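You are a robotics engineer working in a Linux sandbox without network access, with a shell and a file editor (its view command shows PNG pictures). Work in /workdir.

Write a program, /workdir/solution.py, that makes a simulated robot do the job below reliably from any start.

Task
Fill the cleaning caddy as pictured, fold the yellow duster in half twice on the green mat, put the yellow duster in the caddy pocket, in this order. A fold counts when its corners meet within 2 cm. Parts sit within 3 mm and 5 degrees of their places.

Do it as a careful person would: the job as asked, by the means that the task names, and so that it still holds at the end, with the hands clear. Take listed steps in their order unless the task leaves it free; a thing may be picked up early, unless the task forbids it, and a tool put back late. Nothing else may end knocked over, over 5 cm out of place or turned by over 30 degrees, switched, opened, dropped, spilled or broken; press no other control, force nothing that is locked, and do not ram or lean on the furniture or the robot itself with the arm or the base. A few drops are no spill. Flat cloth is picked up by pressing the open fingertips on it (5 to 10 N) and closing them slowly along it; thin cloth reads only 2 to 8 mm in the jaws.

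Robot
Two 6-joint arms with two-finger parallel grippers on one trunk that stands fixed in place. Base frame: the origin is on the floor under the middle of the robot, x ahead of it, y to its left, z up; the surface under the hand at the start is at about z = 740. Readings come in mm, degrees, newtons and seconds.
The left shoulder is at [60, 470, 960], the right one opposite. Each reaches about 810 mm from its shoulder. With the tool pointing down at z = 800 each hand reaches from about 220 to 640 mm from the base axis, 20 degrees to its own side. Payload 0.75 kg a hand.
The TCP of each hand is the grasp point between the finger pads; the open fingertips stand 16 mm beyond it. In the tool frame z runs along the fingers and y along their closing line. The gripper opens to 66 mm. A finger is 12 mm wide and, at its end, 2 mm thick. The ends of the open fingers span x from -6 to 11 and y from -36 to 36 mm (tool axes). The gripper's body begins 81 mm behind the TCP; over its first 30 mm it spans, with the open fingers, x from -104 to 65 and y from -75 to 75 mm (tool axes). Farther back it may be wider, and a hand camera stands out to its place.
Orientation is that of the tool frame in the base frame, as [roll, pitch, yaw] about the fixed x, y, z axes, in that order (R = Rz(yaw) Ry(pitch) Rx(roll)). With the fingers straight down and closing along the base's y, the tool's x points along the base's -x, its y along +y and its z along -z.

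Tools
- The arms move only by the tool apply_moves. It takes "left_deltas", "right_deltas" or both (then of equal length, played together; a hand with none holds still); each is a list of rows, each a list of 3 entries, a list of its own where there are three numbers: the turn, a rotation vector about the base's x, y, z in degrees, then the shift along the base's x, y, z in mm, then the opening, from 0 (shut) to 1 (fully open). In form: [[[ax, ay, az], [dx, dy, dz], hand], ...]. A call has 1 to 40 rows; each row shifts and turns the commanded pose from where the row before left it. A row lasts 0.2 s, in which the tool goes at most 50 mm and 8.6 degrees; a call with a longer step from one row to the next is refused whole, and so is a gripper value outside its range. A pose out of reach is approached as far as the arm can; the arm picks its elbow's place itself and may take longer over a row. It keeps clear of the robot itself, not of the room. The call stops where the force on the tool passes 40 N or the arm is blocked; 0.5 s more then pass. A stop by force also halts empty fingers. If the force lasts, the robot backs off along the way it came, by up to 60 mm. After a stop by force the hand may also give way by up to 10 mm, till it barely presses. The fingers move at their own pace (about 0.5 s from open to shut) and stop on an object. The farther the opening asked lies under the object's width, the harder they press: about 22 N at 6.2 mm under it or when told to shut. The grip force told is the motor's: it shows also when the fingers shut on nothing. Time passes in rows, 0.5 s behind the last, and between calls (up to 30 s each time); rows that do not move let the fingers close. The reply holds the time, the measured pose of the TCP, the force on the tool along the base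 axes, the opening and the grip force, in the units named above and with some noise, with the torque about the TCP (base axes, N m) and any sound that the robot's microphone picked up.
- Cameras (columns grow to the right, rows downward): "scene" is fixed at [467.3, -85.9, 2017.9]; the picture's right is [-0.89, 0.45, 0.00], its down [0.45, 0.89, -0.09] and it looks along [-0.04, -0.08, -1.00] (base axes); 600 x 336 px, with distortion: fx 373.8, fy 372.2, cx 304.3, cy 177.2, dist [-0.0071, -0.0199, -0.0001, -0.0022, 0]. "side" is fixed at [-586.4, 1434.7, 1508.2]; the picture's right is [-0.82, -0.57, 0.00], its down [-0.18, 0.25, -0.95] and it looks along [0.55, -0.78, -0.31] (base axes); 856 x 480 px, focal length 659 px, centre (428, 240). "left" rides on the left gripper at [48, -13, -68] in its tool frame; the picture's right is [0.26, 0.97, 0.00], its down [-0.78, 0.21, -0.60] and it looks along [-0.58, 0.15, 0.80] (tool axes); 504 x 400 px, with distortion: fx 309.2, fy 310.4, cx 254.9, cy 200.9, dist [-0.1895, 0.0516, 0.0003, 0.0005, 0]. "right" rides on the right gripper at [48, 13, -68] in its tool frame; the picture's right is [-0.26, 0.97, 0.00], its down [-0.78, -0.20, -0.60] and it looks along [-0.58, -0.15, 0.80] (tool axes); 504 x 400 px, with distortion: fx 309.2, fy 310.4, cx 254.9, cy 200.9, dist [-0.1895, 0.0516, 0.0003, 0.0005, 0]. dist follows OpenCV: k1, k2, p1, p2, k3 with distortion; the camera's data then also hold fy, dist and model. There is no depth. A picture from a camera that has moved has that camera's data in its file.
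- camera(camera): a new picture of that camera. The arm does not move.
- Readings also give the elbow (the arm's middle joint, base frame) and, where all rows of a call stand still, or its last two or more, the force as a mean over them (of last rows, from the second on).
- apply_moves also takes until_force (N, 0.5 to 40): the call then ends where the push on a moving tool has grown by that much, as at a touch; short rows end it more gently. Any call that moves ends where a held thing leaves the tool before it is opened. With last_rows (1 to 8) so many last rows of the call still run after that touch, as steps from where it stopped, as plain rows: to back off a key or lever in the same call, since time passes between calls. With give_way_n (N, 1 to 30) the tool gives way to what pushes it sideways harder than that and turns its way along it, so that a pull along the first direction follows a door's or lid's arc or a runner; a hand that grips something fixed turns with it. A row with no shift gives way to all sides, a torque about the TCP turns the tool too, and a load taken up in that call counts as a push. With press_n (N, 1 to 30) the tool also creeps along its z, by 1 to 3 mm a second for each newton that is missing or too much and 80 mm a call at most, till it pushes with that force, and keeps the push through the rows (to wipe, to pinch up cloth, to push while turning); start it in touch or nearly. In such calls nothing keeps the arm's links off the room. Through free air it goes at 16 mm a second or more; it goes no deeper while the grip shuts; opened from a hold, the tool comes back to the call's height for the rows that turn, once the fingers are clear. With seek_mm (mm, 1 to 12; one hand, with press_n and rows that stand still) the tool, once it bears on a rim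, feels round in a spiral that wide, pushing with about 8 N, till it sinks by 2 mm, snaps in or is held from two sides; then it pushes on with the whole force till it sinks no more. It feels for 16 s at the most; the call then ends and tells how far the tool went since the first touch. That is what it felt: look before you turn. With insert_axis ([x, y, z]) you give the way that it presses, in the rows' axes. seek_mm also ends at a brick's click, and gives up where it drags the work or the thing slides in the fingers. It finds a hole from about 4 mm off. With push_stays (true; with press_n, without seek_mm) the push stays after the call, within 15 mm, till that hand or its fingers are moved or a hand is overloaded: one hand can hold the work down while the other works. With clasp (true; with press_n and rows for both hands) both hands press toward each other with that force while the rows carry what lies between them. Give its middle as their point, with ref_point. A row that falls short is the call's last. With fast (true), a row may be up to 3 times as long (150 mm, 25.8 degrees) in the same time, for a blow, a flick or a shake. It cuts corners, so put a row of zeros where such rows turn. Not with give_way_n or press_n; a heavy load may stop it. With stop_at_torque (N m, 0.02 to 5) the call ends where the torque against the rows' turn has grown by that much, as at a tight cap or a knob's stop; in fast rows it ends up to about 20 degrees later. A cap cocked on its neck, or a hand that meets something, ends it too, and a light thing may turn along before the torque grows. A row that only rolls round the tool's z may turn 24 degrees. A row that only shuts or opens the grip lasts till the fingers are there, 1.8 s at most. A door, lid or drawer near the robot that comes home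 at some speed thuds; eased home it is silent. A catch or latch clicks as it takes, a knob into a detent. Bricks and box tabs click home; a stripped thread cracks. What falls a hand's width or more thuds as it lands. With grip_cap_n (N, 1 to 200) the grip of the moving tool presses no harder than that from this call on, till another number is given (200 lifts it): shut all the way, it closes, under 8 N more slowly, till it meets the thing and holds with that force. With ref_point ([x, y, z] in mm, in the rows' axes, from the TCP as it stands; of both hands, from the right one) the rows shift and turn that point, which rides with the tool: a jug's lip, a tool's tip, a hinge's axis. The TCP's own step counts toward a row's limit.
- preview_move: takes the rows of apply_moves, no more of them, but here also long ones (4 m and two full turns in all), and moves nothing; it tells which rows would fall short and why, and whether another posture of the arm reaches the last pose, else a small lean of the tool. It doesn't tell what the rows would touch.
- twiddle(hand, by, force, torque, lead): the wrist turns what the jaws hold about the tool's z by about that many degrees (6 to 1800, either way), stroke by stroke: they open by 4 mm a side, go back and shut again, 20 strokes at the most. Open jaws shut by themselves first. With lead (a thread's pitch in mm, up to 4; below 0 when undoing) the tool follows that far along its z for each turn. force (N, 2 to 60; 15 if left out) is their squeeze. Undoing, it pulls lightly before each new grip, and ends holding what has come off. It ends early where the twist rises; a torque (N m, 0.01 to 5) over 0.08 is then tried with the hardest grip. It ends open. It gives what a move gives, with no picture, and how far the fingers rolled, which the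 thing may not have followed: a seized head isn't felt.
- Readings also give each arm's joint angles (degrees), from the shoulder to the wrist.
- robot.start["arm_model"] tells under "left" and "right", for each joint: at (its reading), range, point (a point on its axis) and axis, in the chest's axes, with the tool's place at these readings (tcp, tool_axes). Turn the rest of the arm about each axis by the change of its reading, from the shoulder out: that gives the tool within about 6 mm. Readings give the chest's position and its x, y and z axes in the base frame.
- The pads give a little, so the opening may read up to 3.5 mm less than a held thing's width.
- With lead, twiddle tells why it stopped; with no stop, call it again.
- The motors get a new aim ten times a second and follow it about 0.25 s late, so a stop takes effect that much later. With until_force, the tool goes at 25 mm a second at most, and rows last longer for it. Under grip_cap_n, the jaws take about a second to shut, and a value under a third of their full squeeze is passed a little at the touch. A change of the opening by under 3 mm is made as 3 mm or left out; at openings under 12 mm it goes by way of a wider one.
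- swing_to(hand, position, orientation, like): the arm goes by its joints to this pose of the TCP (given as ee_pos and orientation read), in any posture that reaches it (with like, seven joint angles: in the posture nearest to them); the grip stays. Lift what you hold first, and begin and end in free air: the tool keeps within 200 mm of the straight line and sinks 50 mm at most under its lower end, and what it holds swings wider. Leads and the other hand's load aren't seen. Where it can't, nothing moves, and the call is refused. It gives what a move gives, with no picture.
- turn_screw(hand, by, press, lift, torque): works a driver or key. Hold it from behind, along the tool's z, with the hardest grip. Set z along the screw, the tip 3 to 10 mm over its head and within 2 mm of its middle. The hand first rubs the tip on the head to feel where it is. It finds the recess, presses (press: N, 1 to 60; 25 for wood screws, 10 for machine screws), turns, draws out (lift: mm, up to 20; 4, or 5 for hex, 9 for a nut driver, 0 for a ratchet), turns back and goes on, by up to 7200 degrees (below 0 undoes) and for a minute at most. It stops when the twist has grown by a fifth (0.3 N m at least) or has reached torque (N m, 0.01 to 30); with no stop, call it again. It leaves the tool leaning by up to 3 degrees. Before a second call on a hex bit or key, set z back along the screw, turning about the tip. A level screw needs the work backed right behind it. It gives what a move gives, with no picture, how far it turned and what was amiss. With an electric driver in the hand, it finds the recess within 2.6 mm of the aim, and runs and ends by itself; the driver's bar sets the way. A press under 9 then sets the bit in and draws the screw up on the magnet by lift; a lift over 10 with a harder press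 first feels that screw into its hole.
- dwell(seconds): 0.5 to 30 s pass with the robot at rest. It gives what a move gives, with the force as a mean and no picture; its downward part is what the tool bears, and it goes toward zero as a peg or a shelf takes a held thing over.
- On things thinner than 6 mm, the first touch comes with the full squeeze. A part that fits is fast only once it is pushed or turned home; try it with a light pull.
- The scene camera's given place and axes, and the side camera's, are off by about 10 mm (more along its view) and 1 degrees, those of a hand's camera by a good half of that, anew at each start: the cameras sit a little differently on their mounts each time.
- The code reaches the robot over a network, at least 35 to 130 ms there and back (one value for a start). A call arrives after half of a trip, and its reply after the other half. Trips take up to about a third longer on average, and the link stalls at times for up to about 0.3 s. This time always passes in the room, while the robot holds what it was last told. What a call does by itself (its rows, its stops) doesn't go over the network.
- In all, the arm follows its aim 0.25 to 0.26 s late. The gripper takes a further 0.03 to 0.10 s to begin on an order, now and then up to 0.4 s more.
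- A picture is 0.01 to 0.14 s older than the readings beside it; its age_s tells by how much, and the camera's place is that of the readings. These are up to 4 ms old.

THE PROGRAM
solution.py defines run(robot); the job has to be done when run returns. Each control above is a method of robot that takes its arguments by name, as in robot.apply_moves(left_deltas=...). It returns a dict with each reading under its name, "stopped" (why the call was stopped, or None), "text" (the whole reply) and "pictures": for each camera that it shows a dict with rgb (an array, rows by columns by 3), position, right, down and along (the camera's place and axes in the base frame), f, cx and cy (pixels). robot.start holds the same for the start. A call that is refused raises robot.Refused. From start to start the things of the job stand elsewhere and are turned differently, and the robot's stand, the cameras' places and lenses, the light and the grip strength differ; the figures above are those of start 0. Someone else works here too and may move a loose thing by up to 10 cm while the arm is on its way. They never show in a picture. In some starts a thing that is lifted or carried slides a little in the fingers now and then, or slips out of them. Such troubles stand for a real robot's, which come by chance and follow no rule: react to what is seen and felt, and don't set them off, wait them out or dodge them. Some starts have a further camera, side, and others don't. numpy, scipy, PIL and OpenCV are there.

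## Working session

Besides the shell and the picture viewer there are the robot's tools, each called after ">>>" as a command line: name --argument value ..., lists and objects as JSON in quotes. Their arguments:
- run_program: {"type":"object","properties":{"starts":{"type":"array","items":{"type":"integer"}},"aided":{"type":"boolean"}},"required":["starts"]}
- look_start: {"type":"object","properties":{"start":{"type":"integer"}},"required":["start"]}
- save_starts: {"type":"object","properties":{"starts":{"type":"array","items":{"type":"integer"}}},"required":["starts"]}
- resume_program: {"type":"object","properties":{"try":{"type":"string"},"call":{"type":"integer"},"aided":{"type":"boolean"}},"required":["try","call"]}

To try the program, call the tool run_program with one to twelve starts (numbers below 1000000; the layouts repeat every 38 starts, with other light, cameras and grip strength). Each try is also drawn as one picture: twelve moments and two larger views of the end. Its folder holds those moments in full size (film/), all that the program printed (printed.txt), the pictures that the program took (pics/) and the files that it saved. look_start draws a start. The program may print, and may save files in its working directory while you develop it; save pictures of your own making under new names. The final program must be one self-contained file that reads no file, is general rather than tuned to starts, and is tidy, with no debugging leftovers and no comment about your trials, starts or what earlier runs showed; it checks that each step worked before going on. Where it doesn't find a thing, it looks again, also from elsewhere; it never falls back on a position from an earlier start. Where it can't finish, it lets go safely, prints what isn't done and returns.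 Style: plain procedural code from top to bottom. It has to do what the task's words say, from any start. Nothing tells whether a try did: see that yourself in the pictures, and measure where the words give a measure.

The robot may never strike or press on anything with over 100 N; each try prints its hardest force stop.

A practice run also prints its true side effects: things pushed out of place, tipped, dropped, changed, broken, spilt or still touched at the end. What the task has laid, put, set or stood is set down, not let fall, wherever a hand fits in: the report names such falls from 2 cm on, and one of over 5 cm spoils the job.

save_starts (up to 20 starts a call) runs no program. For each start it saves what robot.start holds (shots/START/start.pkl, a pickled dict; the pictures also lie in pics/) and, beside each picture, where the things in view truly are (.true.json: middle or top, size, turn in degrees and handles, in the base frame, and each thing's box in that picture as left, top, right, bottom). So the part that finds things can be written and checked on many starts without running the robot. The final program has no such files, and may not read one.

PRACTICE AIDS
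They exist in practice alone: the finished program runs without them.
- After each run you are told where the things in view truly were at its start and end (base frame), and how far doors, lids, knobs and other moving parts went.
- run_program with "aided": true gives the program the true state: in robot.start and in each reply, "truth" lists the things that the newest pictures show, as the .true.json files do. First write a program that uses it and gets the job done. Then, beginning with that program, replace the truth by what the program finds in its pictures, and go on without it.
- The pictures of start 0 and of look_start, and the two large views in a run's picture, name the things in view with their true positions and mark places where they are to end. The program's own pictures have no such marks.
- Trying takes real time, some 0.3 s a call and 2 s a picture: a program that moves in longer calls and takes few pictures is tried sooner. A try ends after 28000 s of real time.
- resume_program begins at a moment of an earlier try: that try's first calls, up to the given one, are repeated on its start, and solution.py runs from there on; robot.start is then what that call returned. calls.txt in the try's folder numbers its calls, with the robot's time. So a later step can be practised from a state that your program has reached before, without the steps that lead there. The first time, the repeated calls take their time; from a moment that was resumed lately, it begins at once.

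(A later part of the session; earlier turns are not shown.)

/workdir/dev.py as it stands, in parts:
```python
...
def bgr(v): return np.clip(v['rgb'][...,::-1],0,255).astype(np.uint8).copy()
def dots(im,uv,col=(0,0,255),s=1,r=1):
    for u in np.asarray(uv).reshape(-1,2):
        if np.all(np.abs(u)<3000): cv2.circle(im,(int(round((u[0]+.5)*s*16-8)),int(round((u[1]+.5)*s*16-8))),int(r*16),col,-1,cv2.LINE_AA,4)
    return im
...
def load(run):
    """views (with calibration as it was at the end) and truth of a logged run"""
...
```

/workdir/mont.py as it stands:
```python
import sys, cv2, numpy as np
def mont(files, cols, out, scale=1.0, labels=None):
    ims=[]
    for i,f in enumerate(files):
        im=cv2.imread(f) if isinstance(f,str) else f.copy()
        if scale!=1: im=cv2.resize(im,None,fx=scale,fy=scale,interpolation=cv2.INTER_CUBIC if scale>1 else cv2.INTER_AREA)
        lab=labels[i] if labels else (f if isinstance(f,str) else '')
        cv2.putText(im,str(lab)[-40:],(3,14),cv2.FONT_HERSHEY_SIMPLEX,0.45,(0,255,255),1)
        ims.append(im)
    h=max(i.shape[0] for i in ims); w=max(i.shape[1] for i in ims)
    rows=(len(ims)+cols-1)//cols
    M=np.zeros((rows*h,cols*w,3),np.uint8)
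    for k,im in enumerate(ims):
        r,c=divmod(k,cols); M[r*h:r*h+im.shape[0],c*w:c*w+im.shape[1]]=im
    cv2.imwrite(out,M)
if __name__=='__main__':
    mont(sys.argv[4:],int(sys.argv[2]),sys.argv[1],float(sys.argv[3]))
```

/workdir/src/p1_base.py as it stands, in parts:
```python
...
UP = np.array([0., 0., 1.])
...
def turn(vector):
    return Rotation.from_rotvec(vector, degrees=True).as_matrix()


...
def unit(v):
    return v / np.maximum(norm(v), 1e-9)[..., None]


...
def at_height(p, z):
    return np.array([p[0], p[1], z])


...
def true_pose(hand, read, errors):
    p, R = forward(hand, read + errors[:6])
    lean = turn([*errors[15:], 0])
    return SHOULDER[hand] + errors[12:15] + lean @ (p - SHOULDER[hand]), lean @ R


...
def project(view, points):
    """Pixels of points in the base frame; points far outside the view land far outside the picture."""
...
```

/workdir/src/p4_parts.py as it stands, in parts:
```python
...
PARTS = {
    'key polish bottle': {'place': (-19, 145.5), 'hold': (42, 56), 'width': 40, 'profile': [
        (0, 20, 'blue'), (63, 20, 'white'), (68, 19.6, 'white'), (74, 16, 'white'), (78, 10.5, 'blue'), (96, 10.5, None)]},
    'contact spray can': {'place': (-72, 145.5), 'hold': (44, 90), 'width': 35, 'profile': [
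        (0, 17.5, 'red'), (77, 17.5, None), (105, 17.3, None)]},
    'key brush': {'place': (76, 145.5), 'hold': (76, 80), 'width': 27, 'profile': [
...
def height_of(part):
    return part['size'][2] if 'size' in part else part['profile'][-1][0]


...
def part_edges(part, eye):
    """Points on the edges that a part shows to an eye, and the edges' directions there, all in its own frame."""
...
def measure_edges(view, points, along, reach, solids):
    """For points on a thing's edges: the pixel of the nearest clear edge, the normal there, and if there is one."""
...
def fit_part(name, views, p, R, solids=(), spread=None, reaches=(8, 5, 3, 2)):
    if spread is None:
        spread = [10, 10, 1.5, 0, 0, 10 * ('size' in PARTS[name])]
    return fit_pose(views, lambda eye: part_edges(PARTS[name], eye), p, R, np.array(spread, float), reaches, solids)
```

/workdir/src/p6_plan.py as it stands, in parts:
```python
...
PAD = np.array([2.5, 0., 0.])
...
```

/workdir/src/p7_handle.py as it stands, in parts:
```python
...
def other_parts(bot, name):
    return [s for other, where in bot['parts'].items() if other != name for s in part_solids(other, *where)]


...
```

View /workdir/v/a.png

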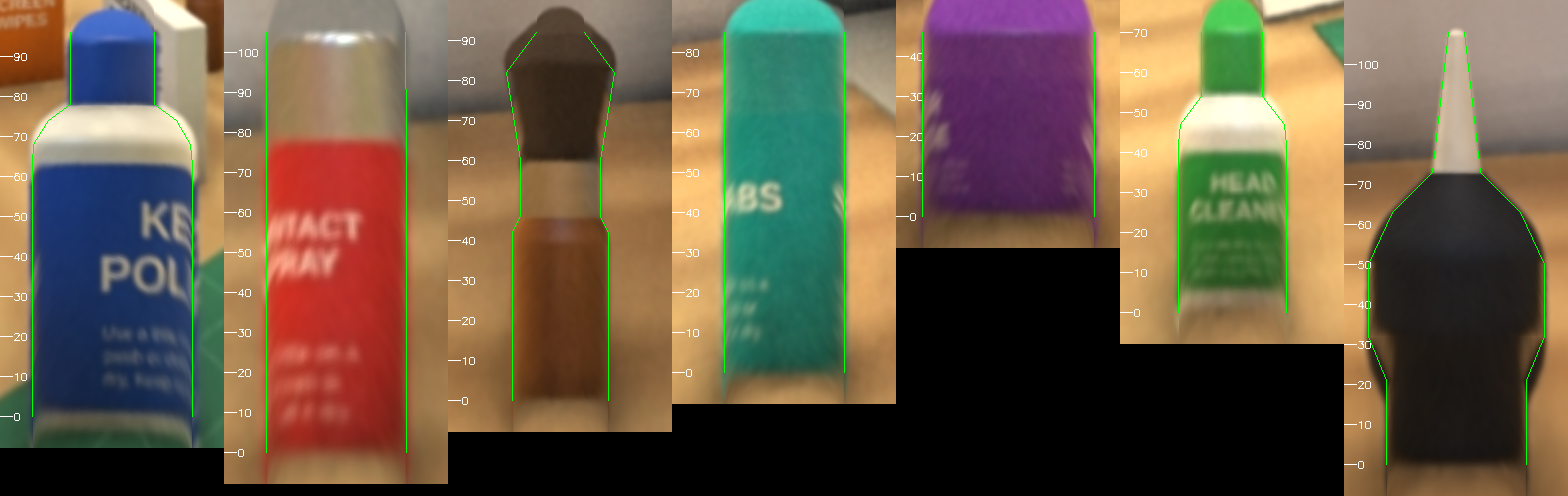

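```bash
cd /workdir; cat > t_prof3.py <<'E'
from dev import *
from scipy.optimize import least_squares
from scipy.sparse import lil_matrix
C=pickle.load(open('v/close.pkl','rb'))
P0={'key polish bottle':[(0,19.5,'white'),(4.5,20,'blue'),(64,20,'white'),(69,19.6,'white'),(74,16.5,'white'),(79,10.5,'blue'),(96,10.5,None)],
'contact spray can':[(0,17.5,'red'),(78,17.5,None),(105,17.3,None)],
'key brush':[(0,12,'brown'),(42,12,'brown'),(46,10,None),(60,10,'bristle'),(84,13.5,'bristle'),(92,6,None)],
'swab tube':[(0,15,'teal'),(85,15,None)],'fader grease pot':[(0,21.5,'purple'),(46,21.5,None)],
'head cleaner bottle':[(0,13,'white'),(4.5,13.5,'green'),(40,13.5,'white'),(46,13.3,'white'),(50,11.5,'white'),(54,7.7,'green'),(70,7.7,None)],
'dust blower':[(0,17,'black'),(21,17,'black'),(32,20,'black'),(45,22,'black'),(55,20.5,'black'),(65,15,'black'),(73,6,'white'),(108,2,None)]}
for name in sys.argv[1:] or P0:
    name=[n for n in P0 if name in n][0]
    part=PARTS[name]; part['profile']=P0[name]; h=height_of(part); S=[]
    for v in C[name]:
        v['rgb']=v['rgb'].astype(np.float32); t=v['truth'].get(name)
        if not t or t['tilt']>2: continue
        if v['kind']=='pick':
            if name not in v['bot']['parts']: continue
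            p=v['bot']['parts'][name][0]; sp=np.array([8,8,.7,.3,.3,1e-3]); oth=other_parts(v['bot'],name)
        else:
            T=[x for x in C[name] if x['run']==v['run']]
            p=at_height(v['bot']['mat'],0)*0+np.array(t['centre'])-UP*h/2; sp=np.array([4,4,3,1.5,1.5,1e-3]); oth=[]
            tp,tR=true_pose(v['camera'],v['read'],v['bot'][v['camera']]['errors']); q=tp+tR@PAD
            p[:2]=q[:2]; v['open']=np.ones(v['rgb'].shape[:2],np.float32)
        p,R,n,sh=fit_part(name,[v],p,np.eye(3),oth,sp,(14,10,6,3))
        if sh>.4: S.append([v,p,R,sp,oth])
    z0=np.array([a[0] for a in P0[name]],float); r0=np.array([a[1] for a in P0[name]],float); k=len(z0)
    zs=np.r_[.02,np.full(k-2,2.),.3]; rs=np.full(k,.8); rs[np.argmax(r0)]=.15
    x=np.r_[z0,r0]
    for it,reach in enumerate((5,4,3,2.5)):
        M=[]
        for v,p,R,sp,oth in S:
            pts,al=part_edges(part,(v['p']-p)@R); px,nr,good,vis=measure_edges(v,p+pts@R.T,al@R.T,reach,oth)
            M.append((np.interp(pts[good,2],x[:k],np.arange(k)),unit(pts[good]*[1,1,0]),px[good],nr[good],vis.sum()))
        def res(y):
            out=[]
            for j,((v,p,R,sp,oth),(t,d,px,nr,_)) in enumerate(zip(S,M)):
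                u=y[2*k+6*j:2*k+6*j+6]; pts=d*np.interp(t,np.arange(k),y[k:2*k])[:,None]+UP*np.interp(t,np.arange(k),y[:k])[:,None]
                out.append(np.sum((project(v,p+u[:3]+pts@(turn(u[3:])@R).T)-px)*nr,1))
            return np.concatenate(out+[(y[:k]-z0)/zs*3,(y[k:2*k]-r0)/rs*3,y[2*k:]/np.concatenate([s[3] for s in S])])
        y0=np.r_[x,np.zeros(6*len(S))]; n=sum(len(m[0]) for m in M); J=lil_matrix((n+len(y0),len(y0))); i=0
        for j,m in enumerate(M): J[i:i+len(m[0]),:2*k]=1; J[i:i+len(m[0]),2*k+6*j:2*k+6*j+6]=1; i+=len(m[0])
        for j in range(len(y0)): J[n+j,j]=1
        f=lambda y:(lambda r:np.r_[np.sign(r[:n])*np.sqrt(np.log1p((r[:n]/.8)**2))*.8,r[n:]])(res(y))
        y=least_squares(f,y0,jac_sparsity=J,max_nfev=15,x_scale='jac').x; x=y[:2*k]
        for j,s in enumerate(S): u=y[2*k+6*j:2*k+6*j+6]; s[1]=s[1]+u[:3]; s[2]=turn(u[3:])@s[2]
        part['profile']=[(round(float(z),1),round(float(r),1),c[2]) for z,r,c in zip(x[:k],x[k:],P0[name])]
    r=res(y)[:n]
    print(name,len(S),'med %.2f share %.2f'%(np.median(np.abs(r)),np.sum(np.abs(r)<1.2)/sum(m[4] for m in M)),part['profile'],flush=True)
    ims=[]
    for kind in ('set','insert'):
        for v,p,R,sp,oth in [s for s in S if s[0]['kind']==kind][:1]:
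            im=cv2.resize(bgr(v),None,fx=1.5,fy=1.5); pts,_=part_edges(part,(v['p']-p)@R); dots(im,project(v,p+pts@R.T),(0,255,255),1.5,1); ims.append(im[:,170:540])
    cv2.imwrite('v/prof_%s.png'%name.split()[-2],np.hstack(ims))
E
(python t_prof3.py polish spray brush & python t_prof3.py swab grease cleaner blower; wait); ls v/prof*; python mont.py v/a.png 3 0.7 v/prof_polish.png v/prof_spray.png v/prof_key.png v/prof_cleaner.png v/prof_dust.png v/prof_swab.png
```

```text
swab tube 29 med 0.35 share 0.86 [(0.0, 15.3, 'teal'), (84.7, 15.0, None)]
fader grease pot 31 med 0.41 share 0.88 [(0.0, 21.8, 'purple'), (45.3, 21.6, None)]
key polish bottle 40 med 0.33 share 0.88 [(0.0, 19.0, 'white'), (3.7, 20.1, 'blue'), (65.5, 20.3, 'white'), (71.6, 20.0, 'white'), (74.4, 16.5, 'white'), (79.7, 10.9, 'blue'), (95.7, 10.9, None)]
head cleaner bottle 26 med 0.30 share 0.85 [(0.0, 12.1, 'white'), (5.0, 13.6, 'green'), (40.1, 13.7, 'white'), (45.8, 13.5, 'white'), (50.3, 11.5, 'white'), (54.5, 7.9, 'green'), (69.9, 7.8, None)]
contact spray can 27 med 0.36 share 0.84 [(0.0, 17.7, 'red'), (79.3, 18.0, None), (104.8, 17.4, None)]
dust blower 7 med 0.17 share 0.97 [(0.0, 17.1, 'black'), (20.3, 17.5, 'black'), (31.5, 21.2, 'black'), (45.0, 22.0, 'black'), (55.6, 21.2, 'black'), (63.4, 14.7, 'black'), (73.4, 6.1, 'white'), (107.9, 2.1, None)]
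key brush 35 med 0.29 share 0.85 [(0.0, 11.9, 'brown'), (42.0, 11.9, 'brown'), (45.6, 10.1, None), (59.4, 9.7, 'bristle'), (86.2, 13.6, 'bristle'), (91.9, 8.0, None)]
v/prof_cleaner.png
v/prof_grease.png
v/prof_key.png
v/prof_polish.png
v/prof_spray.png
v/prof_swab.pngTraceback (most recent call last):
  File "/workdir/t_prof3.py", line 54, in <module>
    cv2.imwrite('v/prof_%s.png'%name.split()[-2],np.hstack(ims))
                                                 ~~~~~~~~~^^^^^
    return _nx.concatenate(arrs, 1, dtype=dtype, casting=casting)
           ~~~~~~~~~~~~~~~^^^^^^^^^^^^^^^^^^^^^^^^^^^^^^^^^^^^^^^
ValueError: need at least one array to concatenate
[ WARN:0@0.064] global loadsave.cpp:275 findDecoder imread_('v/prof_dust.png'): can't open/read file: check file path/integrity
Traceback (most recent call last):
  File "/workdir/mont.py", line 17, in <module>
    mont(sys.argv[4:],int(sys.argv[2]),sys.argv[1],float(sys.argv[3]))
    ~~~~^^^^^^^^^^^^^^^^^^^^^^^^^^^^^^^^^^^^^^^^^^^^^^^^^^^^^^^^^^^^^^
  File "/workdir/mont.py", line 6, in mont
    if scale!=1: im=cv2.resize(im,None,fx=scale,fy=scale,interpolation=cv2.INTER_CUBIC if scale>1 else cv2.INTER_AREA)
                    ~~~~~~~~~~^^^^^^^^^^^^^^^^^^^^^^^^^^^^^^^^^^^^^^^^^^^^^^^^^^^^^^^^^^^^^^^^^^^^^^^^^^^^^^^^^^^^^^^^
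cv2.error: OpenCV(4.12.0) /io/opencv/modules/imgproc/src/resize.cpp:4208: error: (-215:Assertion failed) !ssize.empty() in function 'resize'
```

View /workdir/v/a.png

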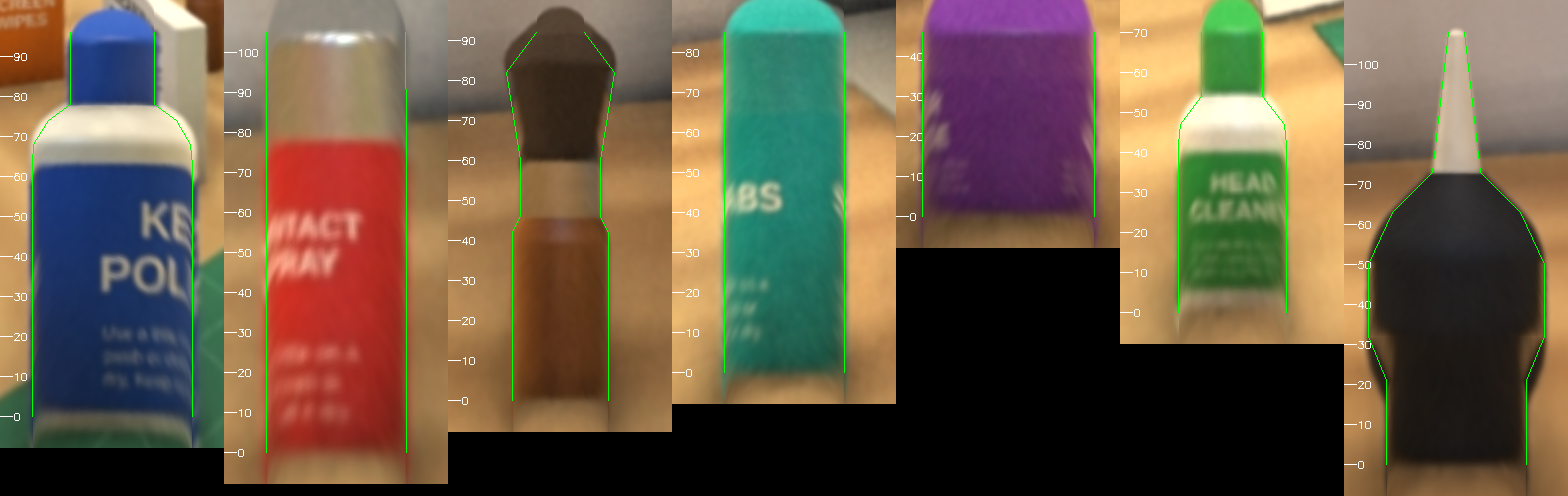

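```bash
cd /workdir; cat > t_b.py <<'E'
from dev import *
C=pickle.load(open('v/close.pkl','rb'))
ims=[];lab=[]
for v in C['dust blower']:
    v['rgb']=v['rgb'].astype(np.float32)
    if v['kind']!='pick': print(v['run'],v['gap'],v['truth'].get('dust blower')); ims.append(bgr(v)); lab.append(v['run'])
mont(ims[:4],4,'v/a.png',.7,lab)
L=pickle.load(open('runs/011_start12/log.pkl','rb'))
for e in L[-12:]:
    r=e['reply']; t={t['name']:t for t in r.get('truth',[])}.get('dust blower')
    print(e['call'],[round(x[2],2) for x in e['kw'].get('left_deltas',[])][-3:],r.get('left_opening'),r.get('left_grip_force'),r.get('left_ee_pos'),r.get('stopped'),t and (t['centre'],t['tilt']))
E
python t_b.py
```

```text
011_start2 28.4 {'name': 'dust blower', 'centre': [355.0, -109.0, 817.0], 'size': [44.0, 44.0, 108.0], 'yaw': -65.0, 'tilt': 0, 'foot_top_z': [763.0, 871.0]}
011_start3 28.1 {'name': 'dust blower', 'centre': [304.0, -41.0, 818.0], 'size': [44.0, 44.0, 108.0], 'yaw': -118.0, 'tilt': 1, 'foot_top_z': [764.0, 872.0]}
011_start12 29.8 {'name': 'dust blower', 'centre': [304.0, -147.0, 822.0], 'size': [44.0, 44.0, 108.0], 'yaw': -67.0, 'tilt': 2, 'foot_top_z': [768.0, 877.0]}
011_start21 27.6 {'name': 'dust blower', 'centre': [309.0, -40.0, 819.0], 'size': [44.0, 44.0, 108.0], 'yaw': 59.0, 'tilt': 1, 'foot_top_z': [765.0, 873.0]}
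011_start23 28.9 {'name': 'dust blower', 'centre': [304.0, -39.0, 824.0], 'size': [44.0, 44.0, 108.0], 'yaw': -132.0, 'tilt': 0, 'foot_top_z': [770.0, 878.0]}
011_start31 28.2 {'name': 'dust blower', 'centre': [343.0, -65.0, 822.0], 'size': [44.0, 44.0, 108.0], 'yaw': -173.0, 'tilt': 2, 'foot_top_z': [768.0, 877.0]}
011_start33 29.1 {'name': 'dust blower', 'centre': [439.0, -458.0, 833.0], 'size': [44.0, 44.0, 108.0], 'yaw': 46.0, 'tilt': 1, 'foot_top_z': [778.0, 887.0]}
apply_moves [0.94, 0.94, 0.94] 61.9 0.1 [584.6, 333.1, 856.1] None ([582.0, 340.0, 794.0], 0)
apply_moves [0.94, 0.94, 0.94] 61.9 0.1 [584.7, 334.3, 782.1] None ([582.0, 340.0, 794.0], 0)
apply_moves [0.94] 61.9 0.1 [585.8, 334.0, 777.6] None ([582.0, 340.0, 794.0], 0)
apply_moves [0.94] 61.9 0.1 [588.2, 334.2, 782.0] None ([582.0, 340.0, 794.0], 0)
apply_moves [0.94] 61.9 0.0 [586.2, 336.1, 781.0] None ([582.0, 340.0, 794.0], 0)
apply_moves [0.84, 0.74, 0.64] 41.8 0.5 [585.0, 337.6, 780.1] None ([582.0, 342.0, 794.0], 1)
apply_moves [0.32, 0.0] 30.8 17.5 [585.5, 336.7, 780.7] None ([584.0, 341.0, 794.0], 1)
apply_moves [0.0, 0.0, 0.0] 29.9 19.7 [584.0, 338.3, 812.4] None ([583.0, 342.0, 825.0], 2)
apply_moves [0.0, 0.0, 0.0] 29.8 19.5 [303.2, -147.6, 805.4] None ([304.0, -147.0, 822.0], 2)
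camera [] None None None None ([304.0, -147.0, 822.0], 2)
camera [] None None None None ([304.0, -147.0, 822.0], 2)
camera [] None None None None ([304.0, -147.0, 822.0], 2)
```

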